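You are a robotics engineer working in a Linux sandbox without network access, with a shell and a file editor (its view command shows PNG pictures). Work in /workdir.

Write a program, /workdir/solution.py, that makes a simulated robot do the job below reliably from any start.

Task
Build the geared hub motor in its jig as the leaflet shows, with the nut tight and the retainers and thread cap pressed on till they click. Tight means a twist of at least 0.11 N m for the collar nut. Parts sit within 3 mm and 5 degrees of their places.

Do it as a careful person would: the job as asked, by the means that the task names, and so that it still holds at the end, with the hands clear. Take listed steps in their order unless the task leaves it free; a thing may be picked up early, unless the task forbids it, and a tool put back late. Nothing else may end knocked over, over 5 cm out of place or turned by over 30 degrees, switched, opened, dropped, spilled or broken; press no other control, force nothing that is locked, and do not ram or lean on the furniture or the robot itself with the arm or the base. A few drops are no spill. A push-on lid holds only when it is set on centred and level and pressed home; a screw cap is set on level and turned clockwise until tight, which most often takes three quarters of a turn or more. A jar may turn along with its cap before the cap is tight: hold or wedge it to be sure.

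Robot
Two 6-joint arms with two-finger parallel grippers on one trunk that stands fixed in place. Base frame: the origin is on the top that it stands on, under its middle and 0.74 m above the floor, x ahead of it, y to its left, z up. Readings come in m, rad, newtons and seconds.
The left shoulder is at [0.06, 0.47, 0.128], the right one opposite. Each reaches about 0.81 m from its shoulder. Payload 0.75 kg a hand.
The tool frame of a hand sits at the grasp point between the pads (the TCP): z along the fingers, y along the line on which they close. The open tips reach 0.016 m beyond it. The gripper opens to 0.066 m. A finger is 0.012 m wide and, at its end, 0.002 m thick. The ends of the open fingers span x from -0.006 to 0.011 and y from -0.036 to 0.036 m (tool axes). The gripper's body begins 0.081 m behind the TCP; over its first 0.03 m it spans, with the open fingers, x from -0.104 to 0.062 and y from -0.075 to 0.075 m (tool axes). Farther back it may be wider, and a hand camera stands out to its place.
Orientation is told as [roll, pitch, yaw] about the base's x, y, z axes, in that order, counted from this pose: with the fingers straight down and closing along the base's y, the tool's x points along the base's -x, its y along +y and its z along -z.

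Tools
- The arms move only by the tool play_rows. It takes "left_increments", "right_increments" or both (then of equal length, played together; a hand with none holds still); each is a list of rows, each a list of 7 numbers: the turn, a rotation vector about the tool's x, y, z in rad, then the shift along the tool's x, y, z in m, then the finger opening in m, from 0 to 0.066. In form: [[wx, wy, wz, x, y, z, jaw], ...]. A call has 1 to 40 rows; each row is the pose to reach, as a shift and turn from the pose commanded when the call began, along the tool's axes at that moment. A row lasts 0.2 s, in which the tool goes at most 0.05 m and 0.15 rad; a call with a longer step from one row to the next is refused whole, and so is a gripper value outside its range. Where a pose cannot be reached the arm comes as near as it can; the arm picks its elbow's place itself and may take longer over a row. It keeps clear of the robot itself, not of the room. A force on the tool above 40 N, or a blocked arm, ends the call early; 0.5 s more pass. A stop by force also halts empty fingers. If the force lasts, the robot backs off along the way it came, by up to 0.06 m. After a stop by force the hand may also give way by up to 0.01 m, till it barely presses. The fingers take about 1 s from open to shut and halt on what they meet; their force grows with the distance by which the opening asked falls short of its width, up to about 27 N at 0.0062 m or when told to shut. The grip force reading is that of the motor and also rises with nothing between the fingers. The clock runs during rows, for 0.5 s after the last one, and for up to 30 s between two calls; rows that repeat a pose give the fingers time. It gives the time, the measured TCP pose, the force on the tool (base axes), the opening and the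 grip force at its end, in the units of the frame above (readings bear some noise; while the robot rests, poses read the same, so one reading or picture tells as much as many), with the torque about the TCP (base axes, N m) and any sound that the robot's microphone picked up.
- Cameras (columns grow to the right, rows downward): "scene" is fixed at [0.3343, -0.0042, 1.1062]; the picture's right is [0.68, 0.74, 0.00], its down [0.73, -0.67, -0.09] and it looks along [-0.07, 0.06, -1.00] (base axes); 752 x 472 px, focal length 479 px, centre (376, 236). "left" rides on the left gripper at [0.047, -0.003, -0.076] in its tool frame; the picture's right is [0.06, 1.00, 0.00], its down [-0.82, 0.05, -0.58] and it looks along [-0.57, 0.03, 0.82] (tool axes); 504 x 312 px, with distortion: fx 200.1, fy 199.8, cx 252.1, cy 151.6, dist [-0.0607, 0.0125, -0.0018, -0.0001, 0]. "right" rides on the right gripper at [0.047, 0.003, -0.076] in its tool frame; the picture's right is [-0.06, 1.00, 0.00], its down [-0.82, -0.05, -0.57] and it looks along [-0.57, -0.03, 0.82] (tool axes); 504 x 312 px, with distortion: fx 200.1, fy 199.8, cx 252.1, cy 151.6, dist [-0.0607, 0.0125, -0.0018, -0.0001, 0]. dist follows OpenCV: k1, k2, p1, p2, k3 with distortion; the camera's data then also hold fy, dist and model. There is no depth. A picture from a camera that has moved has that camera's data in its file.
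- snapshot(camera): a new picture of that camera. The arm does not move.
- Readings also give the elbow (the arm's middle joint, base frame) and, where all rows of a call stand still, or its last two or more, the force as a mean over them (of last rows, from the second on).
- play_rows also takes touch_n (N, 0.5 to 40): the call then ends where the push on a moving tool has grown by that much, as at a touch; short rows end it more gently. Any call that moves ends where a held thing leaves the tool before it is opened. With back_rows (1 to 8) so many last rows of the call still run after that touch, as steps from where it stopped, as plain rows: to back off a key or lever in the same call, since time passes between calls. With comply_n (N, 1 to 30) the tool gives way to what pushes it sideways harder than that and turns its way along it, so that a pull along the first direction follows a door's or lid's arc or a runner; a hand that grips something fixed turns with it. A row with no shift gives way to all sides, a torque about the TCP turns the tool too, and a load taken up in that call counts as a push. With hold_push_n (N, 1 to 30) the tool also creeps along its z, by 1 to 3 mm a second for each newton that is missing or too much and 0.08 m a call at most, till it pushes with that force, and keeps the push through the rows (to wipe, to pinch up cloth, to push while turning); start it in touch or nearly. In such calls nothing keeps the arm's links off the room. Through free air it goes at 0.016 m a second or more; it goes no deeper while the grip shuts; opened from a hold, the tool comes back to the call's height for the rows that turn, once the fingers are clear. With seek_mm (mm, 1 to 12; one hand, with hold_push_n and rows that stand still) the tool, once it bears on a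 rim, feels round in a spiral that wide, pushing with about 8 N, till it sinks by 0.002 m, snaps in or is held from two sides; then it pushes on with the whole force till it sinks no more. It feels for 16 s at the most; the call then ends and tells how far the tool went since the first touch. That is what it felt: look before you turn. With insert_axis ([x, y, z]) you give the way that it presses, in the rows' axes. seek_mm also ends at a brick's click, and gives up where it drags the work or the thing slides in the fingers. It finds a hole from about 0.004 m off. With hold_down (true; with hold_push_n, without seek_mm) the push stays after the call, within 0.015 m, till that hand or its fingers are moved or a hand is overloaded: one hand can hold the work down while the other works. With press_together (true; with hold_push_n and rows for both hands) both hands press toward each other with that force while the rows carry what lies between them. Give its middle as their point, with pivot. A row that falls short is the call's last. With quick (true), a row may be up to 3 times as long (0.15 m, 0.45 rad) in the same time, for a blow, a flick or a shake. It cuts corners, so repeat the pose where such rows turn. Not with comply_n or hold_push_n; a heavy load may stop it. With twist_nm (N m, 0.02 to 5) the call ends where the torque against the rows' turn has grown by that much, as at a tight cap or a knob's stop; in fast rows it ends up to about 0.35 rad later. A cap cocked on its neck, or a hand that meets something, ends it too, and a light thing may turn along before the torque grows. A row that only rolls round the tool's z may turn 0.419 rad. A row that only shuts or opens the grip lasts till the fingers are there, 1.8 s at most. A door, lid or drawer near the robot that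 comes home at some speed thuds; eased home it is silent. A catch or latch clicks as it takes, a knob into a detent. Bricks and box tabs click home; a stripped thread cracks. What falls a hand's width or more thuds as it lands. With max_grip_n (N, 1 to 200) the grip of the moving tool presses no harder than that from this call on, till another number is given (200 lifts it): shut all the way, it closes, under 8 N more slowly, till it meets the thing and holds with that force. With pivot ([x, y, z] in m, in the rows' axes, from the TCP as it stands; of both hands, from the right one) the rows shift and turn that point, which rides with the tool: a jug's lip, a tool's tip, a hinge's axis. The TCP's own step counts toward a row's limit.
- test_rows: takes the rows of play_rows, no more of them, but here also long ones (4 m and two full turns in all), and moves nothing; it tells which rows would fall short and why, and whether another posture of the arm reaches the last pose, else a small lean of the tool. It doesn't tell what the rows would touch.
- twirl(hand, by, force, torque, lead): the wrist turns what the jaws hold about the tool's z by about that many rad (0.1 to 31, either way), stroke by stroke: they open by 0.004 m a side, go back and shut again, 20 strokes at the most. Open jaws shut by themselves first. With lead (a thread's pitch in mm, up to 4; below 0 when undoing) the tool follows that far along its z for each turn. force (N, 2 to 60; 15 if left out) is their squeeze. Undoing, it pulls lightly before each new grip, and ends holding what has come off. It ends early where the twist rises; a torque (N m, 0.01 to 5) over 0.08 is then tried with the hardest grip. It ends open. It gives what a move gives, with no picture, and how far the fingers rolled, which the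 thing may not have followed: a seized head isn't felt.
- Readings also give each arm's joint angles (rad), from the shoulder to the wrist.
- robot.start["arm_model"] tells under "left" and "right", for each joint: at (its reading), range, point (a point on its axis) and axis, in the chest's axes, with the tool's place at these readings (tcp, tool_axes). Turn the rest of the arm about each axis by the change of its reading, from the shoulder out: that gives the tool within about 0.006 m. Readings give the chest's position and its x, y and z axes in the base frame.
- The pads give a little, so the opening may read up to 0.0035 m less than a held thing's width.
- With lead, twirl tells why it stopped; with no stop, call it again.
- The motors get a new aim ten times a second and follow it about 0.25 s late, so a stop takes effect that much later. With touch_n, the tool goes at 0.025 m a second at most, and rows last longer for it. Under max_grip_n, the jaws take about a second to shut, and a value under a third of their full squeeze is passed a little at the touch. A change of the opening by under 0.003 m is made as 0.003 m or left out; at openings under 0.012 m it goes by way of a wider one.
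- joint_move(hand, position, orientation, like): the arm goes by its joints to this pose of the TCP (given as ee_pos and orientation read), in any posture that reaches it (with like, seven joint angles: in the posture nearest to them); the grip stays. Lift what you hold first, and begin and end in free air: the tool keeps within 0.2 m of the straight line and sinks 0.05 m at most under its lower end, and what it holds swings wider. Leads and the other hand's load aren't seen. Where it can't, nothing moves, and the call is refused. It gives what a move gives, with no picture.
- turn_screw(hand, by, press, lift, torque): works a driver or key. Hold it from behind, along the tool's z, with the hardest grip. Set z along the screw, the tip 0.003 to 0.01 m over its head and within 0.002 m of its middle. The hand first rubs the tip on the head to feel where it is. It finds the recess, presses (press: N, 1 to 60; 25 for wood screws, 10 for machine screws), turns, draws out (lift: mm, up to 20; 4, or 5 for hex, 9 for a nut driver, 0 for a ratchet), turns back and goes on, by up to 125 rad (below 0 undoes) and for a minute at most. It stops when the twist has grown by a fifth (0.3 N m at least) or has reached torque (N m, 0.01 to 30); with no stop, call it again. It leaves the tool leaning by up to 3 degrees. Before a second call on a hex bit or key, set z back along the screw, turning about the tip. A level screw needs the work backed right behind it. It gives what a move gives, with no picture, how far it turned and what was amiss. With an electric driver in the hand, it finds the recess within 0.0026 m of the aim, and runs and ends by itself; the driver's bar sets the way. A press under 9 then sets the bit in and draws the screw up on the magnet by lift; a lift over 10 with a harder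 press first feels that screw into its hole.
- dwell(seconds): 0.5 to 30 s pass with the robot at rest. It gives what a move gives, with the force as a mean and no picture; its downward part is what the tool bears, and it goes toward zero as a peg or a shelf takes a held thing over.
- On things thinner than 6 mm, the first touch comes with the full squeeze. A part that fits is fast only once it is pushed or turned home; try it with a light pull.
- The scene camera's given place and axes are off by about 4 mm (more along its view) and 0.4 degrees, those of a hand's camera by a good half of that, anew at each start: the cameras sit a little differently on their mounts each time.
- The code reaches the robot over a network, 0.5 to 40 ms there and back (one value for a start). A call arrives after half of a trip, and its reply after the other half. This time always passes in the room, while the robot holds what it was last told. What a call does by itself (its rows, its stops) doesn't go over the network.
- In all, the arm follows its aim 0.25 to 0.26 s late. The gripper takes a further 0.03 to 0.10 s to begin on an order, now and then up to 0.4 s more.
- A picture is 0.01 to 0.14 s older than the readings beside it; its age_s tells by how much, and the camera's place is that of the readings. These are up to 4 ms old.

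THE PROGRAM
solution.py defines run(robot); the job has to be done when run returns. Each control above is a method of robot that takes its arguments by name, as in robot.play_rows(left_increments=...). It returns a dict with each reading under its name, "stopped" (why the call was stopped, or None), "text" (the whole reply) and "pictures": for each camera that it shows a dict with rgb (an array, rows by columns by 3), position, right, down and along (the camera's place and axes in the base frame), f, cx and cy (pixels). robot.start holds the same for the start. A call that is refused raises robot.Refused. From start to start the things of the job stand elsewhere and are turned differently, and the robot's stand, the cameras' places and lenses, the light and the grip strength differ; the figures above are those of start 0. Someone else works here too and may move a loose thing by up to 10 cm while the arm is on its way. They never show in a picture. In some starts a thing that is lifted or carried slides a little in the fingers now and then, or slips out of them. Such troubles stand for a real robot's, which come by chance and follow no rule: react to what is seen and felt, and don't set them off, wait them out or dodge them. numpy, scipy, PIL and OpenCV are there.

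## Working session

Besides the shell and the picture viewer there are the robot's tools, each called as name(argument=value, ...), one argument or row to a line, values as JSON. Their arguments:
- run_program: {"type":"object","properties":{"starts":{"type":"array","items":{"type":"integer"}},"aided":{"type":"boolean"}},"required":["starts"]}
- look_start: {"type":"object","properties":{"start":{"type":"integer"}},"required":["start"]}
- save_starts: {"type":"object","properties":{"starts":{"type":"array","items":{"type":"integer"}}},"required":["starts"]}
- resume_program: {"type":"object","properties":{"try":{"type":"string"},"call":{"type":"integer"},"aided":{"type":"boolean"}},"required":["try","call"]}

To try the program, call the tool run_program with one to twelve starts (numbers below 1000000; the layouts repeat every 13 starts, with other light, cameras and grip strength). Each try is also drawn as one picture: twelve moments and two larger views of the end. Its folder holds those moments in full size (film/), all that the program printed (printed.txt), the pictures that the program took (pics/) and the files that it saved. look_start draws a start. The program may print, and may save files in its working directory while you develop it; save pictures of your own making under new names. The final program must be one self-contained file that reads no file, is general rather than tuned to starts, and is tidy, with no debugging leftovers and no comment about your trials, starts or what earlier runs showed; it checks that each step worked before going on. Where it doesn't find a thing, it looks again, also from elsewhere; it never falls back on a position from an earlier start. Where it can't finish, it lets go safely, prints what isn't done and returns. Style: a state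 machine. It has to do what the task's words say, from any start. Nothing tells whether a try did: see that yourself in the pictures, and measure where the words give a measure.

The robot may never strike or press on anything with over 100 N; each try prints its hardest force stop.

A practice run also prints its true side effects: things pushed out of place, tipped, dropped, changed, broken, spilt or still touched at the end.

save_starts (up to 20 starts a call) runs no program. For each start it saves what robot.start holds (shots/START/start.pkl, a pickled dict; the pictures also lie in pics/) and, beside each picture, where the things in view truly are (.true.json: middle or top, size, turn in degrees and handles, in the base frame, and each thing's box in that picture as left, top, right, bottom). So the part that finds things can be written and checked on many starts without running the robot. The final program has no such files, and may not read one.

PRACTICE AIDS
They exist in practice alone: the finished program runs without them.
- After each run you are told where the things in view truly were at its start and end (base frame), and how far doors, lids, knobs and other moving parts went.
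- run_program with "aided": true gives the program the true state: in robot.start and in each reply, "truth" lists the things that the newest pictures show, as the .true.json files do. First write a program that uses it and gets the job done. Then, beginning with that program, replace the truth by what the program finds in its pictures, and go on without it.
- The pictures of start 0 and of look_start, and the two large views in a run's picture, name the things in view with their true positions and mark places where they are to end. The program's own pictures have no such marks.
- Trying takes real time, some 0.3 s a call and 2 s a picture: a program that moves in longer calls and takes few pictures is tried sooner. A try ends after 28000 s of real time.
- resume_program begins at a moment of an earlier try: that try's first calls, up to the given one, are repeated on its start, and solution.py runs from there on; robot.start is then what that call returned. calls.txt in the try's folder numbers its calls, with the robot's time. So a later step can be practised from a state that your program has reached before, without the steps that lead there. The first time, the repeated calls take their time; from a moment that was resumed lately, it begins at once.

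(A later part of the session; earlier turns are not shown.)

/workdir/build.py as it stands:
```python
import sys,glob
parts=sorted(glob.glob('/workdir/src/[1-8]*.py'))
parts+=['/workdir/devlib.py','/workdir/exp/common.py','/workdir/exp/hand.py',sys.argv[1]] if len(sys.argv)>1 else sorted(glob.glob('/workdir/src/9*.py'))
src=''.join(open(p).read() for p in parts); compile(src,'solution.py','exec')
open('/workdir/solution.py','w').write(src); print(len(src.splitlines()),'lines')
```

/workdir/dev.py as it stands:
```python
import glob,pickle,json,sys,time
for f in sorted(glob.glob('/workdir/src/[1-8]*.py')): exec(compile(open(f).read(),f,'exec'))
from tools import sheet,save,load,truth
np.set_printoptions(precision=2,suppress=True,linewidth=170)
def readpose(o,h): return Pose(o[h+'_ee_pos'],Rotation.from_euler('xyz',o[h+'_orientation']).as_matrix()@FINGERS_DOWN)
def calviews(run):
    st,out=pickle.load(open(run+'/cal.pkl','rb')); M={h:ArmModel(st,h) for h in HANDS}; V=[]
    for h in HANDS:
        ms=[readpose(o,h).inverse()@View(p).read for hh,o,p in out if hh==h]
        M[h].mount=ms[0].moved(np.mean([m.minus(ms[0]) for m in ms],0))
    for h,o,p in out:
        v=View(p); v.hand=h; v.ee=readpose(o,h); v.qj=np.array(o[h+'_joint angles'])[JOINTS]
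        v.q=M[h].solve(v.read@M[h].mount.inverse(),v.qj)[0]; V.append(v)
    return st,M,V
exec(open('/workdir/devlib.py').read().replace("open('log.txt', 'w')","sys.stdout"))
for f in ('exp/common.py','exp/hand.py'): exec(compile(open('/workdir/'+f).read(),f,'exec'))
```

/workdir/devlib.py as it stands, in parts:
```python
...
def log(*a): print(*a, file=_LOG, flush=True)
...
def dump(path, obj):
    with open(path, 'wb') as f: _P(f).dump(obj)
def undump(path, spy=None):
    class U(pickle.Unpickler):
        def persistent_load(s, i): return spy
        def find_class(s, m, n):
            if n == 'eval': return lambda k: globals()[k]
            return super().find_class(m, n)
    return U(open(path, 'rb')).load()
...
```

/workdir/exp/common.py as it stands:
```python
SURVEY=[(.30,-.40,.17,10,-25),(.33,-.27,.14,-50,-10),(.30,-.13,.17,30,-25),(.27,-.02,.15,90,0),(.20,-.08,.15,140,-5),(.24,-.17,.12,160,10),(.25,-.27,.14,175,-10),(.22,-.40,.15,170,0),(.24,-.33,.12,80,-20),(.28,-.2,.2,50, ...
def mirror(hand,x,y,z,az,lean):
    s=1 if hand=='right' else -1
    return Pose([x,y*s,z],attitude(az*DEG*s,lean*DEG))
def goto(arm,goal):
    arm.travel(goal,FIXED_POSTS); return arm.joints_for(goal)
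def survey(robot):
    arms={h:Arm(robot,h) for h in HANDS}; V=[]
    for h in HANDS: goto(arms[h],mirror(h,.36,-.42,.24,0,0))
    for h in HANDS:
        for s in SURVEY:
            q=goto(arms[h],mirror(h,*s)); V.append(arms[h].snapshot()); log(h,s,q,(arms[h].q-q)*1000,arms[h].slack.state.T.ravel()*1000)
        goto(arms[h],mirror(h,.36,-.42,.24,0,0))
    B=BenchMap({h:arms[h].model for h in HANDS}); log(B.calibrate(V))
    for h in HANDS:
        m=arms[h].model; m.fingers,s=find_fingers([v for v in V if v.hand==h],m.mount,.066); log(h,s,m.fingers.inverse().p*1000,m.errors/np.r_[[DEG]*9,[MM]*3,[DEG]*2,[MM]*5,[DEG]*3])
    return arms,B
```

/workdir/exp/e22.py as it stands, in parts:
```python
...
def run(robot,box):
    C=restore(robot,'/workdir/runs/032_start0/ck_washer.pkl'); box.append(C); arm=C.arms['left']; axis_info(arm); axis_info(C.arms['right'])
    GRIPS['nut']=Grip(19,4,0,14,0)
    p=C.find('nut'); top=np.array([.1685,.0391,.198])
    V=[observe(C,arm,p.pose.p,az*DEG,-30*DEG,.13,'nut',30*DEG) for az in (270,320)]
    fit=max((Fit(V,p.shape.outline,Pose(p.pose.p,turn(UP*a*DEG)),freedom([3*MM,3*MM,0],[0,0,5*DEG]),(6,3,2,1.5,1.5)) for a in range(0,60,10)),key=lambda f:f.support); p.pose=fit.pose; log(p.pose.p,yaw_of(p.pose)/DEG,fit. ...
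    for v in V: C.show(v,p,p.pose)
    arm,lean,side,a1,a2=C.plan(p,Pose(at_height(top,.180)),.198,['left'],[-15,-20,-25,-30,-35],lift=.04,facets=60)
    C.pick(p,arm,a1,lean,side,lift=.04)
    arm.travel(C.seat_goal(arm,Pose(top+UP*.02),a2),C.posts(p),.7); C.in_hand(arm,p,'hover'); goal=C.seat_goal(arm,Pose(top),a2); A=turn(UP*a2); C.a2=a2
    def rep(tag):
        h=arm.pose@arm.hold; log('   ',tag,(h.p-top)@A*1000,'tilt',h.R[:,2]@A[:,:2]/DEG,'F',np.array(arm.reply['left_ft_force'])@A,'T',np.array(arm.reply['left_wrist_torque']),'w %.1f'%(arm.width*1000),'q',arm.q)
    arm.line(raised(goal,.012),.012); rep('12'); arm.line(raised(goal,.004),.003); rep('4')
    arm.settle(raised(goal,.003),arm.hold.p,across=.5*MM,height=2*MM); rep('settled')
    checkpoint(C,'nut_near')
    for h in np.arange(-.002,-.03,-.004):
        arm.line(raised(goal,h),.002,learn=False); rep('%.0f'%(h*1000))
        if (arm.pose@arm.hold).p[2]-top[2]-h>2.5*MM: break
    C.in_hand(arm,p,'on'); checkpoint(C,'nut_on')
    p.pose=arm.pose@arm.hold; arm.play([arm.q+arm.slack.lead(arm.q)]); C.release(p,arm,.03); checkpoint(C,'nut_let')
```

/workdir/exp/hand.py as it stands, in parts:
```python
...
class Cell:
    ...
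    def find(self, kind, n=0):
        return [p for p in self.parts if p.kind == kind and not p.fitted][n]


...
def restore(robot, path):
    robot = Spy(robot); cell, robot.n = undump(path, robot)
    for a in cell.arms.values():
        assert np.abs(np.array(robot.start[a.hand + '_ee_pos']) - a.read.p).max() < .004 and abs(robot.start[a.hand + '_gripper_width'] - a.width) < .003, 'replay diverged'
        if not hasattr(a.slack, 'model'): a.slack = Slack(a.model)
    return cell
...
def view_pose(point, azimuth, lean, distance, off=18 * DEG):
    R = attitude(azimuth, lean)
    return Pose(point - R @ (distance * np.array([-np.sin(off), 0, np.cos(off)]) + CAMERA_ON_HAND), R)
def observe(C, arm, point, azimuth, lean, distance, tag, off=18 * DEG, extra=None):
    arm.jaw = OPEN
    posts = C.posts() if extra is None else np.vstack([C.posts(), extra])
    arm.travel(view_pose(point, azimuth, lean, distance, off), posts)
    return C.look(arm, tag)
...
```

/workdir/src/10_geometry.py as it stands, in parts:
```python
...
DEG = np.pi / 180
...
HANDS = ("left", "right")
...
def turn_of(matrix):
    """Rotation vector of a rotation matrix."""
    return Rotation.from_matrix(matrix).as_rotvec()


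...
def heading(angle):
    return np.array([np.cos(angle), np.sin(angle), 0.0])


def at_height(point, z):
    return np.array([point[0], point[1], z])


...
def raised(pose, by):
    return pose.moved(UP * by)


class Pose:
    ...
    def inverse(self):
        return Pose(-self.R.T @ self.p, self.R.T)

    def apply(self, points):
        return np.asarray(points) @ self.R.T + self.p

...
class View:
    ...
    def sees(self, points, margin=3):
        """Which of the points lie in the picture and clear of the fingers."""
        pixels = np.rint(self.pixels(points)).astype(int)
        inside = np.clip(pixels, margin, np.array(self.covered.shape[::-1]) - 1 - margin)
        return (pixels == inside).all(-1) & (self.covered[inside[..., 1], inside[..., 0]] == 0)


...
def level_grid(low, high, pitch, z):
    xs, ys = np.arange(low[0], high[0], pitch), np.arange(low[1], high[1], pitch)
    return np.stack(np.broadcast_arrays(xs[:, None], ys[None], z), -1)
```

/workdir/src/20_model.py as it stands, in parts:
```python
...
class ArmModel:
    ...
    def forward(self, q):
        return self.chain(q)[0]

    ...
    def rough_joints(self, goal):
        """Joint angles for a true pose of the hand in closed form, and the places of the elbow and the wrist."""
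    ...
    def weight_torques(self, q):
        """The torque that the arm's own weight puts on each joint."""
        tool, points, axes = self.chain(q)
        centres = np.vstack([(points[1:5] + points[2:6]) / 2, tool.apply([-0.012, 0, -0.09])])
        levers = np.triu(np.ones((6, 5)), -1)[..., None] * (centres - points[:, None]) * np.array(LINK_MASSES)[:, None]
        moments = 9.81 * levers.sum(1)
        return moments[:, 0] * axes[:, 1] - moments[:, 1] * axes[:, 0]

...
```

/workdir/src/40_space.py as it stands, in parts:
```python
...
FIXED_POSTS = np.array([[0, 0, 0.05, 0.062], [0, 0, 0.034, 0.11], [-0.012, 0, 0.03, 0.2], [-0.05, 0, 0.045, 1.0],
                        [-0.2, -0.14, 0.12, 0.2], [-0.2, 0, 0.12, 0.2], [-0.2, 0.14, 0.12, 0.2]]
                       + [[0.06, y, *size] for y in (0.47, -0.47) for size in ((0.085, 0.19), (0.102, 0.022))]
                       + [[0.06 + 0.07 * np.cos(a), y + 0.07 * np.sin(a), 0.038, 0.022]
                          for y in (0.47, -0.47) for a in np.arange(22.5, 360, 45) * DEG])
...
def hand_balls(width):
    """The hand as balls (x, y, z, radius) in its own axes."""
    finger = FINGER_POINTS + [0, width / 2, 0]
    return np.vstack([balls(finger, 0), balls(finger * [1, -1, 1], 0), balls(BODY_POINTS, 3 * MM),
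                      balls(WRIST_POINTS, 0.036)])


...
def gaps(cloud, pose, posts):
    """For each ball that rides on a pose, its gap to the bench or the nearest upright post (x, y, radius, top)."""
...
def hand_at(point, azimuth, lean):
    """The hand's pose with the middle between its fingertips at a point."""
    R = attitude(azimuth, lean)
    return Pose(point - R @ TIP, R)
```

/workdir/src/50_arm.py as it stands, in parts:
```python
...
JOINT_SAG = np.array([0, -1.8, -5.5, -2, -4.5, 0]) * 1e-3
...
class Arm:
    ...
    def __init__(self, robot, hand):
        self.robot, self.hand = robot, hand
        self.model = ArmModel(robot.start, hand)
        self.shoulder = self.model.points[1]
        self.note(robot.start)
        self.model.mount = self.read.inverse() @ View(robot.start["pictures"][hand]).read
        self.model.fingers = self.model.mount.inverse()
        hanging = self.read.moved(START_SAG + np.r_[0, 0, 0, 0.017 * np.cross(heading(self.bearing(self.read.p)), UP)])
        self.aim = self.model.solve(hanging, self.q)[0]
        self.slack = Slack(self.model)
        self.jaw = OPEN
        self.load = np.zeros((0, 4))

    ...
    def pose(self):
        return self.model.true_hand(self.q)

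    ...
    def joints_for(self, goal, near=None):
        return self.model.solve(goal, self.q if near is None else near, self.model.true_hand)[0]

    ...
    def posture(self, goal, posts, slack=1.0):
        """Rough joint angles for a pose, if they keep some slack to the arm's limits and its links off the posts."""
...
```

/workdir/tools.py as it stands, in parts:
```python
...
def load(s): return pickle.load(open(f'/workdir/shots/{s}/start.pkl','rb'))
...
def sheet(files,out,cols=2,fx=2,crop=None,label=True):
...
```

View /workdir/runs/039_start0/tiles.png

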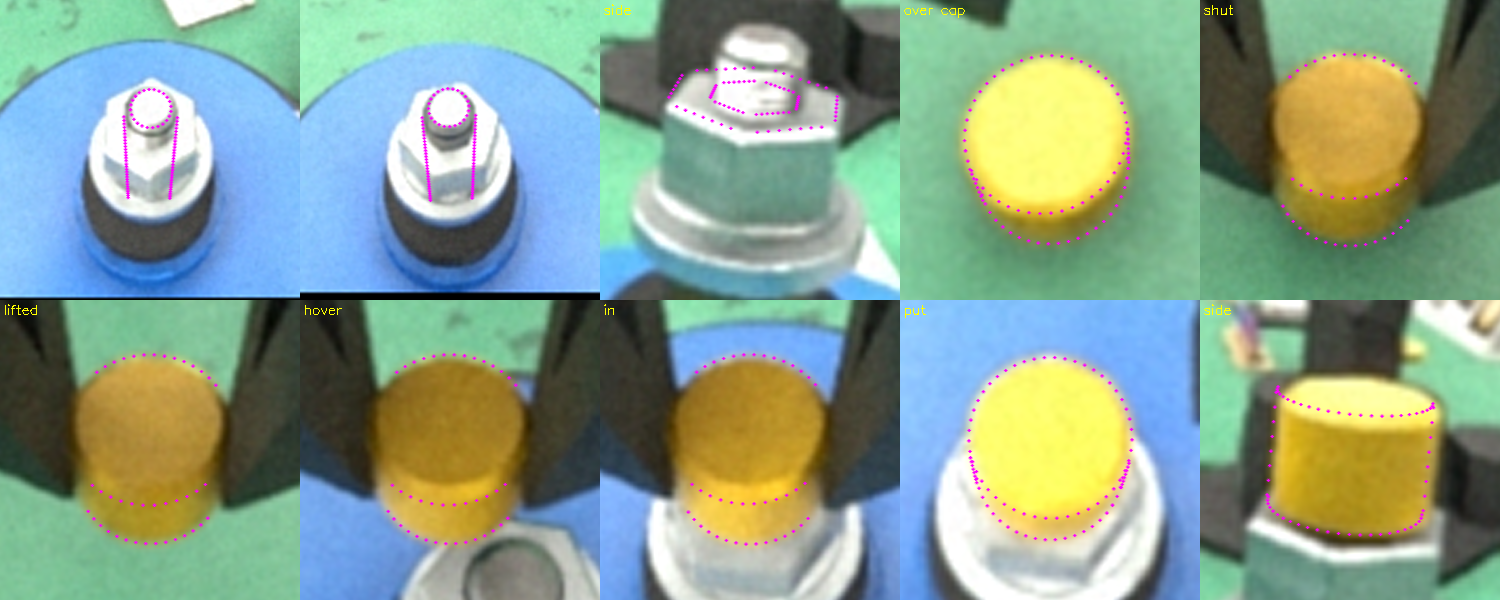

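```bash
cd /workdir
cat > t15.py <<'E'
from dev import *
import glob
chain=[(13,92),(14,105),(15,143),(16,150),(21,183),(22,247),(25,416),(29,460),(30,501),(31,537),(32,690),(34,732),(35,744),(38,845),(39,899)]
M=[]; lo=0
for r,hi in chain:
    f='runs/%03d_start0/moves.pkl'%r
    if os.path.exists(f): M+=[m for m in pickle.load(open(f,'rb')) if lo<m['n']<=hi]
    lo=hi
pickle.dump(M,open('v/moves.pkl','wb'))
C,n=undump('runs/032_start0/ck_washer.pkl')
for h in HANDS:
    mod=C.arms[h].model; ms=[m for m in M if m['hand']==h and m['learn']]
    print(h,len(ms))
    for i in range(0,len(ms),12):
        g=ms[i:i+12]; L=np.array([m['aim']-m['q']-JOINT_SAG*mod.weight_torques(m['q']) for m in g])
        print(g[0]['n'],np.round(L.mean(0)*1000,1),np.round(g[-1]['state'].T.ravel()*1000,1),np.round(g[-1]['q'],1))
E
python t15.py
```

```text
left 211
144 [ 1.  -1.8 -2.1 -1.7 13.5  1.5] [ 2.1 -8.5  3.  -1.7 10.9  2.7  2.1 10.2  8.4  2.6  3.2  2.9] [ 0.9  0.1  1.9 -0.   1.1  0.1]
402 [ -0.3 -12.3  -4.4   1.6  14.5   2. ] [-1.3 -5.7 -1.4  0.1 14.6  4.5  2.7 10.8  8.3  2.5  2.6  1.4] [ 1.3 -0.2  2.3  0.5  1.  -0. ]
431 [ 0.9 -7.4 -9.  11.2 11.9  5. ] [  2.6  -3.4 -11.8   5.4  16.9   3.1   1.9  11.4   9.9   2.9   4.1   1.6] [ 1.4  0.2  1.3 -0.2  1.5  0.8]
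466 [-0.9 -6.1  2.5  2.2 12.3 -1. ] [ -2.8 -13.3   0.3   0.2  14.7  -3.7   2.4  11.1   8.4   1.8   2.7   2.3] [ 1.2  0.   2.1 -0.   0.9  2. ]
494 [  0.7 -10.1   0.3   1.4  11.6   1.8] [ 0.7 -8.9 -1.5  1.5 14.8  3.5  1.7 14.2 10.5  2.7  5.6  3.3] [ 1.3  0.3  1.2 -0.   1.6  1.1]
518 [ 0.7 -1.6 -6.2  1.  18.7  0.2] [  0.  -14.6   3.6   0.5  20.6  -0.2   3.   11.6   8.    1.2   4.    3.6] [ 0.7 -0.3  2.6 -0.   0.8 -0. ]
547 [  5.1 -11.5   4.6  -2.   16.3   5. ] [ 3.7 -0.4 -3.4 -1.6 12.3  2.3  2.   9.4  9.5  1.4  4.6  2.4] [ 1.3  0.3  1.2 -0.   1.6  0. ]
563 [ 1.4 -4.4 -1.7  0.7 14.2  1. ] [  0.6 -15.8   1.4   0.4  14.   -1.3   1.7  12.1  10.4   1.8   4.2   2.3] [ 1.   0.   2.3 -0.   0.8  0. ]
605 [  1.  -11.6  -0.9   0.4  12.3   2. ] [ 1.3 -7.1 -0.3  0.9  9.9  1.5  1.7 12.9  8.4  2.3  2.8  1.8] [ 1.3  0.3  1.1 -0.   1.7  0. ]
633 [ -0.7 -11.5   3.    0.3  16.1   0.4] [ -1.3 -17.1   2.1  -0.9  19.4  -0.2   1.1  11.    8.2   2.1   2.    1.1] [ 0.3 -0.2  2.6 -0.   1.   0.1]
655 [  0.7 -12.3   0.2   1.   12.    0.2] [  1.7 -10.7   6.1   0.9  11.2   3.3   1.2  12.1   7.7   1.5   2.4   2.3] [ 1.3  0.3  1.3 -0.   1.6  0.1]
683 [-34.2  36.3  45.4  24.8 -69.7  20.9] [ -47.8   49.9   61.8   34.8 -121.9   29.5    4.2   21.     8.8    3.5    7.     2.1] [ 0.8 -0.2  2.6  0.1  1.2  0.2]
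704 [ -64.4   33.4  100.2   20.9 -130.2   14.4] [ -85.5  -49.4  178.1  -10.1 -124.2   -9.6    2.8   17.2    3.8    1.9    1.8    2.7] [1.2 0.6 0.8 0.3 2.1 0.8]
720 [-79.   -6.5 114.2   0.2 -95.4  23.7] [-78.3  -9.4  99.6  -2.1 -90.6  44.    2.2  17.3   7.7   1.5   4.1   4.3] [ 1.3  0.3  1.3 -0.   1.6 -0.2]
744 [-80.2  -4.7  97.9  -1.5 -86.   38.2] [-79.6  -2.7  96.8  -1.7 -85.6  39.5   2.9  16.3   5.2   1.9   2.9   2.3] [ 1.3  0.3  1.3 -0.   1.5  1.9]
782 [-82.    0.2 104.5   1.8 -93.1  25.6] [ -87.6    0.3  108.    10.4 -109.8    7.5    2.5   15.     4.3    5.     2.     4.4] [-0.  -0.4  2.7 -0.   0.9 -0. ]
856 [ -89.     8.7  111.5   -5.6 -113.7   32.6] [-79.9 -20.  125.5  -1.4 -96.4  36.7   3.1  18.    5.1   3.    3.9   2.6] [ 1.3  0.3  1.2 -0.   1.6  0. ]
882 [-80.2 -11.6 114.9   9.1 -90.3  19.2] [-64.1   2.2  94.9  61.6 -94.1 -55.5   2.5  18.3   4.    3.5   2.9   4.4] [ 0.2 -0.1  1.7  0.1  1.6  0.1]
right 108
145 [-0.8 -7.2  3.3  1.3  6.6  0.7] [-1.  -8.6 -3.7 -4.7  2.5 -0.4  2.4 13.5  9.3  2.1  4.9  1.9] [ 1.4  0.1  1.5 -0.3  0.9  0.5]
166 [-0.5 -6.9 -0.2  0.   8.   2.4] [-4.2  2.8 -0.4  2.7  8.9  5.9  4.2  8.   8.5  3.1  3.1  1.8] [ 1.1  0.6  1.1  0.7  1.4 -1.7]
197 [-0.7 -5.2  3.9  1.6  7.4  1.5] [-2.2 -2.5  2.3  0.4  9.2  1.9  2.  11.5  9.4  1.2  4.6  1.1] [ 1.1  0.2  1.9 -0.1  1.5  3. ]
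228 [-0.9 -2.2 -1.  -2.4  8.6  1.4] [-1.4 -0.3  5.2 -1.4  7.2  5.9  2.1 13.4 13.2  2.2  4.3  3.2] [ 1.2  1.   0.7  0.3  1.  -0.7]
253 [-3.   6.2 -5.2  0.8 11.1  2. ] [-2.1  0.6 -0.  -0.9  8.6  2.3  3.3 13.8 10.9  3.3  4.7  2.9] [ 1.4  0.2  1.8 -0.   0.6  0.1]
274 [-1.7  0.5 -6.1  0.9 12.3 -0.2] [-3.1 -5.8  1.9  0.4  9.1 -0.2  2.7 15.   6.6  2.7  1.8  2.4] [ 1.6  0.8  0.7 -0.3  1.9  2. ]
298 [-1.6  1.1 -7.   0.4 12.2 -0.4] [ -2.4   6.7 -21.3   6.7  18.5   2.6   3.3  15.    7.1   4.1   3.6   2.3] [ 1.2  0.8  0.7  0.4  1.8 -1.9]
331 [-1.7 -0.8 -1.6  3.4  9.5  3.4] [-1.6 -5.7  0.9  4.3  8.3 -1.6  2.9 16.6  9.6  3.   3.   2.5] [1.3 0.2 1.9 0.3 1.5 0.4]
363 [-0.8 -8.9  2.6  3.2  5.4  2.5] [ 2.6  1.8  2.1 -2.4  4.6  6.3  2.5 14.1  6.9  2.6  3.5  2.5] [ 0.2 -0.2  1.7  0.   1.6  0.2]
```

```bash
cd /workdir; cat > t15.py <<'E'
from dev import *
M=pickle.load(open('v/moves.pkl','rb'))
C,n=undump('runs/032_start0/ck_washer.pkl'); mod=C.arms['left'].model
for m in M:
    if 688<m['n']<702: print(m['n'],len(m['path']),'lead',np.round((m['aim']-m['q'])*1000),'miss',np.round((m['q']-m['path'][-1])*1000),'q',m['q'],'tcp',mod.forward(m['q']).p*1000,'elbow max %.2f'%m['path'][:,2].max())
for r in ('034',):
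    C,n=undump('runs/034_start0/ck_nut_near.pkl'); print(C.arms['left'].reply['text'])
E
python t15.py; sed -n '690,700p' runs/034_start0/calls.txt; head -3 runs/034_start0/calls.txt
```

```text
689 3 lead [  1.   1. -36.  -2.  25.   3.] miss [  0.  -9.  17.   3. -15.  -0.] q [ 1.33  0.3   1.17 -0.01  1.63  0.04] tcp [168.3  32.4 225.9] elbow max 1.24
691 16 lead [  4. -22.  -4.  -0.  13.   0.] miss [-2. -0. -3. -1. -1.  2.] q [ 1.22 -0.14  2.37 -0.19  1.38 -0.26] tcp [152.6 327.6  73.8] elbow max 2.37
692 5 lead [ 2. -6.  1.  6. 17. -9.] miss [ 2. 10. -3. -3. -3. 10.] q [ 1.25 -0.14  2.53 -0.19  1.23 -0.2 ] tcp [135.4 356.5  38.1] elbow max 2.54
694 15 lead [-34. -40.   9.  22.  23.  32.] miss [ 33.  15. -12. -17.  -1. -37.] q [ 0.89 -0.24  2.42  0.05  1.46  0.12] tcp [138.8 357.4  86.2] elbow max 2.51
695 5 lead [ -58.   59.   64.   36. -120.   36.] miss [ 36. -69. -57. -20. 136. -18.] q [ 0.89 -0.19  2.45  0.05  1.39  0.12] tcp [138.  357.6  68. ] elbow max 2.51
697 6 lead [ -60.   46.   63.   31. -116.   32.] miss [ 23. -17. -29.  -6.  67.  -6.] q [ 0.81 -0.2   2.43  0.09  1.34  0.21] tcp [154.1 346.1  70.4] elbow max 2.45
699 3 lead [ -56.   67.   65.   40. -135.   32.] miss [  9. -30. -17. -12.  59.  -3.] q [ 0.8  -0.19  2.53  0.1   1.21  0.23] tcp [141.3 357.8  41.9] elbow max 2.55
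700 1 lead [ -54.   70.   62.   42. -137.   30.] miss [  4. -21.  -6.  -9.  35.  -0.] q [ 0.8  -0.18  2.54  0.11  1.19  0.23] tcp [140.9 358.9  37.5] elbow max 2.55
701 1 lead [ -52.   72.   60.   38. -134.   34.] miss [ -1. -15.  -1.  -1.  19.  -6.] q [ 0.79 -0.17  2.55  0.11  1.17  0.23] tcp [141.1 357.8  34.7] elbow max 2.55
time_s: 970.4
left_ee_pos: [0.1746, 0.0317, 0.2186]
left_orientation: [-0.005, 0.436, -0.469]
left_ft_force: [-0.5, -1.8, -0.7]
left_wrist_torque: [-0.1, -0.07, 0.03]
left_gripper_width: 0.0202
left_grasp_force: 26.7
left_joint angles: [1.19, 0.595, 0.0, 0.785, 0.33, 2.072, 0.834]
left_elbow: [0.141, 0.2682, 0.343]
right_ee_pos: [0.3603, -0.4179, 0.2365]
right_orientation: [0.021, 0.014, 0.0]
right_ft_force: [-0.7, -0.3, 0.3]
right_wrist_torque: [0.05, -0.08, 0.05]
right_gripper_width: 0.0218
right_grasp_force: 0.1
right_joint angles: [0.155, -0.175, 0.0, 1.737, 0.023, 1.59, 0.155]
right_elbow: [0.067, -0.4691, 0.434]
left joints allow a turn about the tool's z of: [3.84, -2.094]
chest position: [0.0001, -0.0, 0.128]
chest axes: [[1.0, 0.0, 0.0], [0.0, 1.0, 0.0], [0.0, 0.0, 1.0]]
690 933.7 s snapshot
691 937.6 s play_rows
692 939.1 s play_rows
693 939.1 s snapshot
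694 942.9 s play_rows
695 944.0 s play_rows
696 944.0 s snapshot
697 946.3 s play_rows
698 946.3 s snapshot
699 947.7 s play_rows
700 948.5 s play_rows
1 1.9 s play_rows
2 4.7 s play_rows
3 6.2 s play_rows
```

```bash
cd /workdir; cat > exp/e26.py <<'E'
@guarded
def run(robot,box):
    C=restore(robot,'/workdir/runs/032_start0/ck_washer.pkl'); box.append(C); arm=C.arms['left']; p=C.find('nut')
    def test(goals):
        origin=arm.model.forward(arm.aim).inverse(); rows=[]
        for g in goals:
            s=origin@arm.model.forward(arm.joints_for(g,arm.model.rough_joints(g)[0])); rows.append([*turn_of(s.R).tolist(),*s.p.tolist(),.033])
        r=C.robot.test_rows(left_increments=rows); return {k:v for k,v in r.items() if k!='pictures'}
    v=observe(C,arm,p.pose.p,270*DEG,-30*DEG,.13,'nut',30*DEG); log(arm.reply['text'][-260:])
    g=view_pose(p.pose.p,320*DEG,-30*DEG,.13,30*DEG); t=time.time(); log(test([g]),time.time()-t)
    out=[]
    for lean in (-40,-30,-20,-10,0):
        for d in (.11,.13,.15,.17,.2):
            for tw in (-60,-30,0,30):
                bearing=-55*DEG; g=hand_at(at_height(arm.shoulder+d*heading(bearing),.005),bearing+tw*DEG,lean*DEG)
                if gaps(hand_balls(.033),g,FIXED_POSTS).min()<.002 or arm.posture(g,FIXED_POSTS,0) is None: continue
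                r=test([raised(g,.08),raised(g,.04),g]); q,e,w=arm.model.rough_joints(g)
                log(lean,d,tw,'gap %.0f'%(gaps(hand_balls(.033),g,FIXED_POSTS).min()*1000),'wrist %.0f'%(np.linalg.norm(w-arm.shoulder)*1000),q,r['text'][:260].replace('\n',' | '))
    v=observe(C,arm,p.pose.p,320*DEG,-30*DEG,.13,'nut',30*DEG); log(arm.reply['text'], list(arm.reply))
E
python build.py exp/e26.py
```

```text
1425 lines
```

resume_program(
  try="032_start0",
  call=690,
)

```text
start 0: the program ran to its end; ended at 946 s after 77 calls; force stops 0; side effects: none; picture: runs/040_start0/film.png
truly, at the start (base frame, m): drive cover middle [0.31, -0.119, 0.009], turned 90.0 degrees; sealed bearing middle [0.157, -0.111, 0.005], turned 121.0 degrees; long axle middle [0.065, -0.235, 0.101], turned 90.0 degrees; planet carrier middle [0.295, -0.278, 0.019], turned 61.0 degrees; planet gear middle [0.158, -0.186, 0.006], turned 77.0 degrees; planet gear middle [0.198, -0.254, 0.006], turned 71.0 degrees; planet gear middle [0.101, -0.345, 0.006], turned 58.0 degrees; rotor bell middle [0.065, -0.15, 0.034], turned 90.0 degrees; small stator middle [0.3, 0.19, 0.019], turned 85.0 degrees; hub shell middle [0.013, 0.153, 0.046], turned 70.0 degrees; top cover middle [0.309, 0.307, 0.008], turned 93.0 degrees; sealed bearing middle [0.178, 0.17, 0.005], turned 122.0 degrees; dust seal middle [0.206, 0.344, 0.005], turned 107.0 degrees; brass spacer middle [0.208, 0.233, 0.007], turned 60.0 degrees; thick washer middle [0.2, 0.425, 0.016], turned 90.0 degrees; gear retainer middle [0.272, 0.124, 0.005], turned 80.0 degrees
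truly, at the end (base frame, m): long axle middle [0.17, 0.04, 0.105], turned 89.0 degrees; hub shell middle [0.17, 0.04, 0.091], turned 69.0 degrees; top cover middle [0.17, 0.04, 0.141], turned 48.0 degrees; dust seal middle [0.17, 0.04, 0.154], turned 77.0 degrees; thick washer middle [0.17, 0.04, 0.174], turned 29.0 degrees; collar nut middle [0.136, 0.363, 0.007], turned 84.0 degrees; thread cap middle [0.233, 0.479, 0.007], turned 112.0 degrees
calls 767
```

```bash
cd /workdir; grep -v "look " runs/040_start0/log.txt | sed -e 's/time_s[^|]*|//' | cut -c1-250 | awk 'NR<9 || NR%2==0 || /short|ear/' | head -75
```

```text
nt angles: [0.155, -0.175, 0.0, 1.737, 0.023, 1.588, 0.155]
right_elbow: [0.067, -0.4691, 0.434]
left joints allow a turn about the tool's z of: [0.0, -0.698]
chest position: [0.0001, -0.0, 0.128]
chest axes: [[1.0, 0.0, 0.0], [0.0, 1.0, 0.0], [0.0, 0.0, 1.0]]
{'stopped': None, 'text': 'every row is in reach', 'every row is in reach': ''} 0.20632290840148926
-40 0.13 -60 gap 2 wrist 239 [ 1.52  0.06  2.52 -0.35  1.18 -0.24] left hand would fall short: row 1, 2 (row 1: the arm would meet the robot's body; short by 0.054 m and 0.454 rad; another posture of the arm reaches the last pose)
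-40 0.13 -30 gap 2 wrist 266 [ 1.24  0.12  2.43 -0.18  1.25 -0.12] left hand would fall short: row 1 (row 1: the arm would meet the robot's body; short by 0.051 m and 0.175 rad; another posture of the arm reaches the last pose)
-40 0.13 30 gap 2 wrist 266 [0.69 0.12 2.43 0.15 1.25 0.17] left hand would fall short: row 1, 2, 3 (row 1: the arm would meet the robot's body; short by 0.005 m and 0.105 rad; another posture of the arm reaches the last pose)
-40 0.15 -60 gap 2 wrist 256 [ 1.48  0.1   2.46 -0.38  1.19 -0.27] left hand would fall short: row 1 (row 1: the arm would meet the robot's body; short by 0.057 m and 0.436 rad; another posture of the arm reaches the last pose)
-40 0.15 -30 gap 2 wrist 285 [ 1.22  0.17  2.36 -0.19  1.27 -0.13] every row is in reach
-40 0.15 30 gap 2 wrist 285 [0.71 0.17 2.36 0.16 1.27 0.18] every row is in reach
-40 0.17 -30 gap 2 wrist 304 [ 1.21  0.21  2.28 -0.2   1.3  -0.15] every row is in reach
-40 0.17 30 gap 2 wrist 304 [0.73 0.21 2.28 0.17 1.3  0.2 ] every row is in reach
-40 0.2 -30 gap 2 wrist 333 [ 1.19  0.28  2.17 -0.22  1.34 -0.17] every row is in reach
-40 0.2 30 gap 2 wrist 333 [0.75 0.28 2.17 0.18 1.34 0.22] every row is in reach
-30 0.13 -60 gap 3 wrist 218 [ 1.45 -0.09  2.6  -0.32  1.08 -0.34] left hand would fall short: row 1, 2, 3 (row 1: the arm would meet the robot's body; short by 0.056 m and 0.436 rad; no clear posture reaches the last pose from here; it does with the
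-30 0.13 -30 gap 3 wrist 242 [ 1.21 -0.03  2.51 -0.17  1.13 -0.16] left hand would fall short: row 1 (row 1: the arm would meet the robot's body; short by 0.053 m and 0.087 rad; another posture of the arm reaches the last pose)
-30 0.13 30 gap 3 wrist 242 [ 0.73 -0.03  2.51  0.14  1.13  0.21] left hand would fall short: row 1, 2, 3 (row 1: the arm would meet the robot's body; short by 0.005 m and 0.105 rad; another posture of the arm reaches the last pose)
-30 0.15 -60 gap 3 wrist 236 [ 1.41 -0.04  2.54 -0.34  1.08 -0.37] left hand would fall short: row 1 (row 1: the arm would meet the robot's body; short by 0.06 m and 0.419 rad; another posture of the arm reaches the last pose)
-30 0.15 -30 gap 3 wrist 260 [ 1.19  0.02  2.45 -0.18  1.15 -0.17] every row is in reach
-30 0.15 30 gap 3 wrist 260 [0.75 0.02 2.45 0.15 1.15 0.22] every row is in reach
-30 0.17 -30 gap 3 wrist 280 [ 1.18  0.07  2.38 -0.18  1.17 -0.19] every row is in reach
-30 0.17 30 gap 3 wrist 279 [0.76 0.07 2.38 0.15 1.17 0.24] every row is in reach
-30 0.2 -30 gap 3 wrist 308 [ 1.15  0.15  2.27 -0.19  1.2  -0.21] every row is in reach
-30 0.2 30 gap 3 wrist 308 [0.78 0.15 2.27 0.16 1.2  0.26] every row is in reach
-20 0.13 -30 gap 3 wrist 216 [ 1.16 -0.18  2.61 -0.14  1.02 -0.22] left hand would fall short: row 1 (row 1: the arm would meet the robot's body; short by 0.056 m and 0.209 rad; another posture of the arm reaches the last pose)
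-20 0.13 0 gap 3 wrist 222 [ 0.97 -0.16  2.58 -0.02  1.04  0.03] every row is in reach
-20 0.13 30 gap 3 wrist 216 [ 0.77 -0.18  2.61  0.11  1.02  0.27] left hand would fall short: row 1, 2, 3 (row 1: the arm would meet the robot's body; short by 0.005 m and 0.105 rad; no clear posture reaches the last pose from here; it does with the 
-20 0.15 -60 gap 3 wrist 215 [ 1.31 -0.18  2.61 -0.28  0.97 -0.5 ] left hand would fall short: row 1 (row 1: the arm would meet the robot's body; short by 0.061 m and 0.436 rad; another posture of the arm reaches the last pose)
-20 0.15 0 gap 3 wrist 241 [ 0.97 -0.1   2.52 -0.02  1.04  0.03] every row is in reach
-20 0.17 -60 gap 3 wrist 233 [ 1.28 -0.13  2.54 -0.29  0.97 -0.52] every row is in reach
-20 0.17 0 gap 3 wrist 260 [ 0.97 -0.04  2.45 -0.02  1.06  0.03] every row is in reach
-20 0.2 -60 gap 3 wrist 260 [ 1.24 -0.04  2.45 -0.3   0.98 -0.56] every row is in reach
-20 0.2 0 gap 3 wrist 289 [ 0.97  0.04  2.34 -0.02  1.08  0.03] every row is in reach
-10 0.15 -60 gap 4 wrist 196 [ 1.18 -0.31  2.68 -0.18  0.87 -0.7 ] left hand would fall short: row 1, 3 (row 1: the arm would meet the robot's body; short by 0.063 m and 0.541 rad; no clear posture reaches the last pose from here; it does with the to
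-10 0.15 0 gap 4 wrist 211 [ 0.97 -0.25  2.62 -0.02  0.92  0.03] every row is in reach
-10 0.17 -60 gap 4 wrist 214 [ 1.16 -0.24  2.61 -0.19  0.86 -0.72] every row is in reach
-10 0.17 0 gap 4 wrist 230 [ 0.97 -0.19  2.56 -0.02  0.91  0.03] every row is in reach
-10 0.2 -60 gap 4 wrist 241 [ 1.13 -0.15  2.52 -0.19  0.86 -0.74] every row is in reach
-10 0.2 0 gap 4 wrist 258 [ 0.97 -0.09  2.46 -0.02  0.92  0.03] every row is in reach
0 0.15 -30 gap 5 wrist 180 [ 0.98 -0.41  2.73 -0.02  0.79 -0.48] every row is in reach
0 0.15 30 gap 5 wrist 180 [ 0.95 -0.41  2.73 -0.02  0.79  0.53] left hand would fall short: row 3 (row 3: the arm would meet the robot's body; short by 0.028 m and 0.0 rad; no clear posture reaches the last pose from here; it does with the tool turne
0 0.17 -30 gap 5 wrist 197 [ 0.98 -0.33  2.67 -0.02  0.77 -0.48] every row is in reach
0 0.17 30 gap 5 wrist 197 [ 0.96 -0.33  2.67 -0.02  0.77  0.54] every row is in reach
0 0.2 -30 gap 5 wrist 224 [ 0.98 -0.23  2.58 -0.02  0.76 -0.49] every row is in reach
0 0.2 30 gap 5 wrist 224 [ 0.96 -0.23  2.58 -0.02  0.76  0.54] every row is in reach
left_ee_pos: [0.1375, 0.3575, 0.0675]
left_ft_force: [0.0, 0.3, 1.9]
left_gripper_width: 0.0661
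left_joint angles: [0.899, -0.19, 0.0, 2.454, 0.049, 1.382, 0.113]
left hand out of reach, approached as far as the arm can: row 3 (row 3: the arm would meet the robot's body; short by 0.01 m and 0.017 rad)
right_orientation: [0.021, 0.014, 0.0]
right_wrist_torque: [0.01, -0.11, 0.02]
right_grasp_force: 0.1
right_elbow: [0.067, -0.4691, 0.434]
chest position: [0.0001, -0.0, 0.128]
```

```bash
cd /workdir
cat > t15.py <<'E'
from dev import *
import re
C,n=undump('runs/032_start0/ck_washer.pkl'); arm=C.arms['left']
P=np.array([[.06,.47,.085,.19]]); R=[]
for l in open('runs/040_start0/log.txt'):
    m=re.match(r'(-?\d+) (0\.\d+) (-?\d+) gap',l)
    if not m: continue
    lean,d,tw=map(float,m.groups()); b=-55*DEG; g=hand_at(at_height(arm.shoulder+d*heading(b),.005),b+tw*DEG,lean*DEG)
    s=re.search(r'short: row ([\d, ]+)',l); bad=[int(x) for x in re.findall(r'\d',s.group(1))] if s else []
    for i,h in enumerate((.08,.04,0)):
        G=raised(g,h); q=arm.joints_for(G,arm.model.rough_joints(G)[0]); rd=arm.model.forward(q); c=hand_balls(.066); pts=rd.apply(c[:,:3])
        r=np.hypot(pts[:,0]-.06,pts[:,1]-.47)-c[:,3]; k=r.argmin(); pt=G.apply(c[:,:3]); rt=(np.hypot(pt[:,0]-.06,pt[:,1]-.47)-c[:,3]).min()
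        R.append((r[k]*1000,rt*1000,i+1 in bad,pts[k,2]*1000,c[k,:3]*1000,lean,d,tw,h))
R.sort(key=lambda e:e[0])
for e in R[:60]: print('%.0f %.0f %s z%.0f'%e[:4],np.round(e[4]),*e[5:])
print([round(e[0]) for e in R[60:] if e[2]])
E
python t15.py
```

```text
90 89 False z193 [ 63.   0. -94.] 0.0 0.15 0.0 0.08
90 89 False z154 [ 63.   0. -94.] 0.0 0.15 0.0 0.04
90 89 False z114 [ 63.   0. -94.] 0.0 0.15 0.0 0
92 91 False z194 [ 63. -14. -94.] 0.0 0.15 -30.0 0.08
92 91 False z154 [ 63. -14. -94.] 0.0 0.15 -30.0 0.04
92 91 False z114 [ 63. -14. -94.] 0.0 0.15 -30.0 0
93 90 True z172 [ 18. -77. -72.] -10.0 0.15 -60.0 0.08
93 90 False z132 [ 18. -77. -72.] -10.0 0.15 -60.0 0.04
93 91 False z193 [ 63.  14. -94.] 0.0 0.15 30.0 0.08
93 91 False z153 [ 63.  14. -94.] 0.0 0.15 30.0 0.04
94 90 True z92 [ 18. -77. -72.] -10.0 0.15 -60.0 0
94 91 True z113 [ 63.  14. -94.] 0.0 0.15 30.0 0
97 94 True z137 [ 23. -56. -36.] -30.0 0.13 -60.0 0.08
97 94 True z97 [ 23. -56. -36.] -30.0 0.13 -60.0 0.04
98 94 True z57 [ 23. -56. -36.] -30.0 0.13 -60.0 0
99 98 True z184 [ 63. -14. -70.] -20.0 0.13 -30.0 0.08
99 97 False z195 [ 18. -77. -96.] 0.0 0.17 -60.0 0.08
99 98 False z144 [ 63. -14. -70.] -20.0 0.13 -30.0 0.04
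99 97 False z155 [ 18. -77. -96.] 0.0 0.17 -60.0 0.04
99 98 False z104 [ 63. -14. -70.] -20.0 0.13 -30.0 0
100 97 False z115 [ 18. -77. -96.] 0.0 0.17 -60.0 0
100 98 True z184 [ 63.  14. -70.] -20.0 0.13 30.0 0.08
100 98 True z144 [ 63.  14. -70.] -20.0 0.13 30.0 0.04
100 98 True z104 [ 63.  14. -70.] -20.0 0.13 30.0 0
103 101 False z184 [ 63.   0. -70.] -20.0 0.13 0.0 0.08
103 101 False z144 [ 63.   0. -70.] -20.0 0.13 0.0 0.04
103 101 False z104 [ 63.   0. -70.] -20.0 0.13 0.0 0
103 99 True z99 [ 12. -42.   0.] -40.0 0.13 -60.0 0.08
103 99 True z59 [ 12. -42.   0.] -40.0 0.13 -60.0 0.04
103 99 False z19 [ 12. -42.   0.] -40.0 0.13 -60.0 0
105 104 False z178 [ 63. -14. -70.] -10.0 0.15 -30.0 0.08
105 104 False z138 [ 63. -14. -70.] -10.0 0.15 -30.0 0.04
105 104 False z98 [ 63. -14. -70.] -10.0 0.15 -30.0 0
106 103 False z178 [ 63.  14. -70.] -10.0 0.15 30.0 0.08
106 103 False z138 [ 63.  14. -70.] -10.0 0.15 30.0 0.04
106 103 False z98 [ 63.  14. -70.] -10.0 0.15 30.0 0
106 104 False z178 [ 63.   0. -70.] -10.0 0.15 0.0 0.08
106 103 True z170 [ 18. -77. -72.] -20.0 0.15 -60.0 0.08
106 104 False z138 [ 63.   0. -70.] -10.0 0.15 0.0 0.04
106 103 False z130 [ 18. -77. -72.] -20.0 0.15 -60.0 0.04
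106 104 False z98 [ 63.   0. -70.] -10.0 0.15 0.0 0
107 103 False z90 [ 18. -77. -72.] -20.0 0.15 -60.0 0
110 109 False z194 [ 63.   0. -94.] 0.0 0.17 0.0 0.08
110 109 False z154 [ 63.   0. -94.] 0.0 0.17 0.0 0.04
110 109 False z114 [ 63.   0. -94.] 0.0 0.17 0.0 0
111 109 False z172 [ 18. -77. -72.] -10.0 0.17 -60.0 0.08
112 111 False z194 [ 63. -14. -94.] 0.0 0.17 -30.0 0.08
112 109 False z132 [ 18. -77. -72.] -10.0 0.17 -60.0 0.04
112 111 False z154 [ 63. -14. -94.] 0.0 0.17 -30.0 0.04
112 109 False z92 [ 18. -77. -72.] -10.0 0.17 -60.0 0
112 111 False z114 [ 63. -14. -94.] 0.0 0.17 -30.0 0
113 111 False z193 [ 63.  14. -94.] 0.0 0.17 30.0 0.08
113 111 False z153 [ 63.  14. -94.] 0.0 0.17 30.0 0.04
113 111 False z114 [ 63.  14. -94.] 0.0 0.17 30.0 0
115 113 True z186 [ 63. -14. -70.] -30.0 0.13 -30.0 0.08
115 113 False z146 [ 63. -14. -70.] -30.0 0.13 -30.0 0.04
115 113 True z186 [ 63.  14. -70.] -30.0 0.13 30.0 0.08
115 113 False z106 [ 63. -14. -70.] -30.0 0.13 -30.0 0
115 113 True z146 [ 63.  14. -70.] -30.0 0.13 30.0 0.04
115 113 True z106 [ 63.  14. -70.] -30.0 0.13 30.0 0
[115, 115, 115, 116, 117, 122]
```

```bash
cd /workdir
cat > t16.py <<'E'
from dev import *
import tools
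C,n=undump('runs/032_start0/ck_washer.pkl'); arm=C.arms['right']; v0=[v for v in C.bench.views if v.hand=='right'][0]
grid=level_grid([-.10,-.56],[.43,.10],.005,0.01)
def cover(s):
    g=mirror('right',*s); v=copy.copy(v0); v.pose=g@arm.model.fingers.inverse(); d=v.pose.p-grid; r=np.linalg.norm(d,axis=-1); c=d[...,2]/r
    ok=v.sees(grid)&(c>.6); return ok*np.clip(c/r*.2,0,1), arm.posture(g,FIXED_POSTS), gaps(hand_balls(.066),g,FIXED_POSTS).min(), gaps(hand_balls(.066),g,FIXED_POSTS[:0]).min()
HIGH=[(.36,-.38,.24,0,10),(.33,-.12,.24,30,5),(.22,-.10,.24,20,-10),(.20,-.27,.24,0,-15),(.17,-.22,.24,150,10),(.27,-.25,.24,-80,5)]
ims=[]
for S in (HIGH,SURVEY):
    Q=[]
    for s in S:
        c,q,gp,low=cover(s); Q.append(c); print(s,q,'%.0f %.0f'%(gp*1000,low*1000))
    Q=np.sort(Q,0)[::-1]
    for k in (0,1): ims.append(cv2.resize(cv2.applyColorMap(np.uint8(Q[k]*255),cv2.COLORMAP_TURBO)[::-1,::-1],None,fx=3,fy=3,interpolation=0))
    ims.append(cv2.resize(cv2.applyColorMap(np.uint8(np.minimum((Q>0).sum(0)*50,255)),cv2.COLORMAP_TURBO)[::-1,::-1],None,fx=3,fy=3,interpolation=0))
tools.sheet(ims,'v/a.png',3,1)
E
python t16.py
```

```text
(0.36, -0.38, 0.24, 0, 10) [ 0.32 -0.26  1.82 -0.04  1.42  0.32] 223 223
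(0.33, -0.12, 0.24, 30, 5) [ 0.92  0.24  1.23 -0.01  1.6   0.39] 223 223
(0.22, -0.1, 0.24, 20, -10) [1.09 0.24 1.23 0.14 1.8  0.76] 224 224
(0.2, -0.27, 0.24, 0, -15) [ 0.8  -0.27  1.84  0.21  1.75  0.81] 129 225
(0.17, -0.22, 0.24, 150, 10) [ 1.02 -0.29  1.85  0.19  1.58 -1.6 ] 223 223
(0.27, -0.25, 0.24, -80, 5) [ 0.84 -0.15  1.7  -0.05  1.64  2.23] 223 223
(0.3, -0.4, 0.17, 10, -25) [ 0.25 -0.05  1.89  0.05  1.74  0.07] 149 155
(0.33, -0.27, 0.14, -50, -10) [ 0.53 -0.02  1.9   0.2   1.29  1.34] 124 124
(0.3, -0.13, 0.17, 30, -25) [0.87 0.49 1.12 0.18 1.93 0.37] 155 155
(0.27, -0.02, 0.15, 90, 0) [ 1.12  0.5   1.11  0.02  1.53 -0.45] 134 134
(0.2, -0.08, 0.15, 140, -5) [ 1.26  0.23  1.54 -0.06  1.41 -1.18] 134 134
(0.24, -0.17, 0.12, 160, 10) [ 0.93  0.06  1.88  0.19  1.26 -1.93] 103 103
(0.25, -0.27, 0.14, 175, -10) [ 0.91 -0.29  2.19 -0.14  1.15 -2.09] 124 124
(0.22, -0.4, 0.15, 170, 0) [ 0.4  -0.6   2.37  0.02  1.37 -2.57] 43 134
(0.24, -0.33, 0.12, 80, -20) [ 0.81 -0.16  2.17 -0.17  1.43 -0.53] 101 105
(0.28, -0.2, 0.2, 50, 15) [ 0.88 -0.2   1.91  0.01  1.17  0.01] 182 182
```

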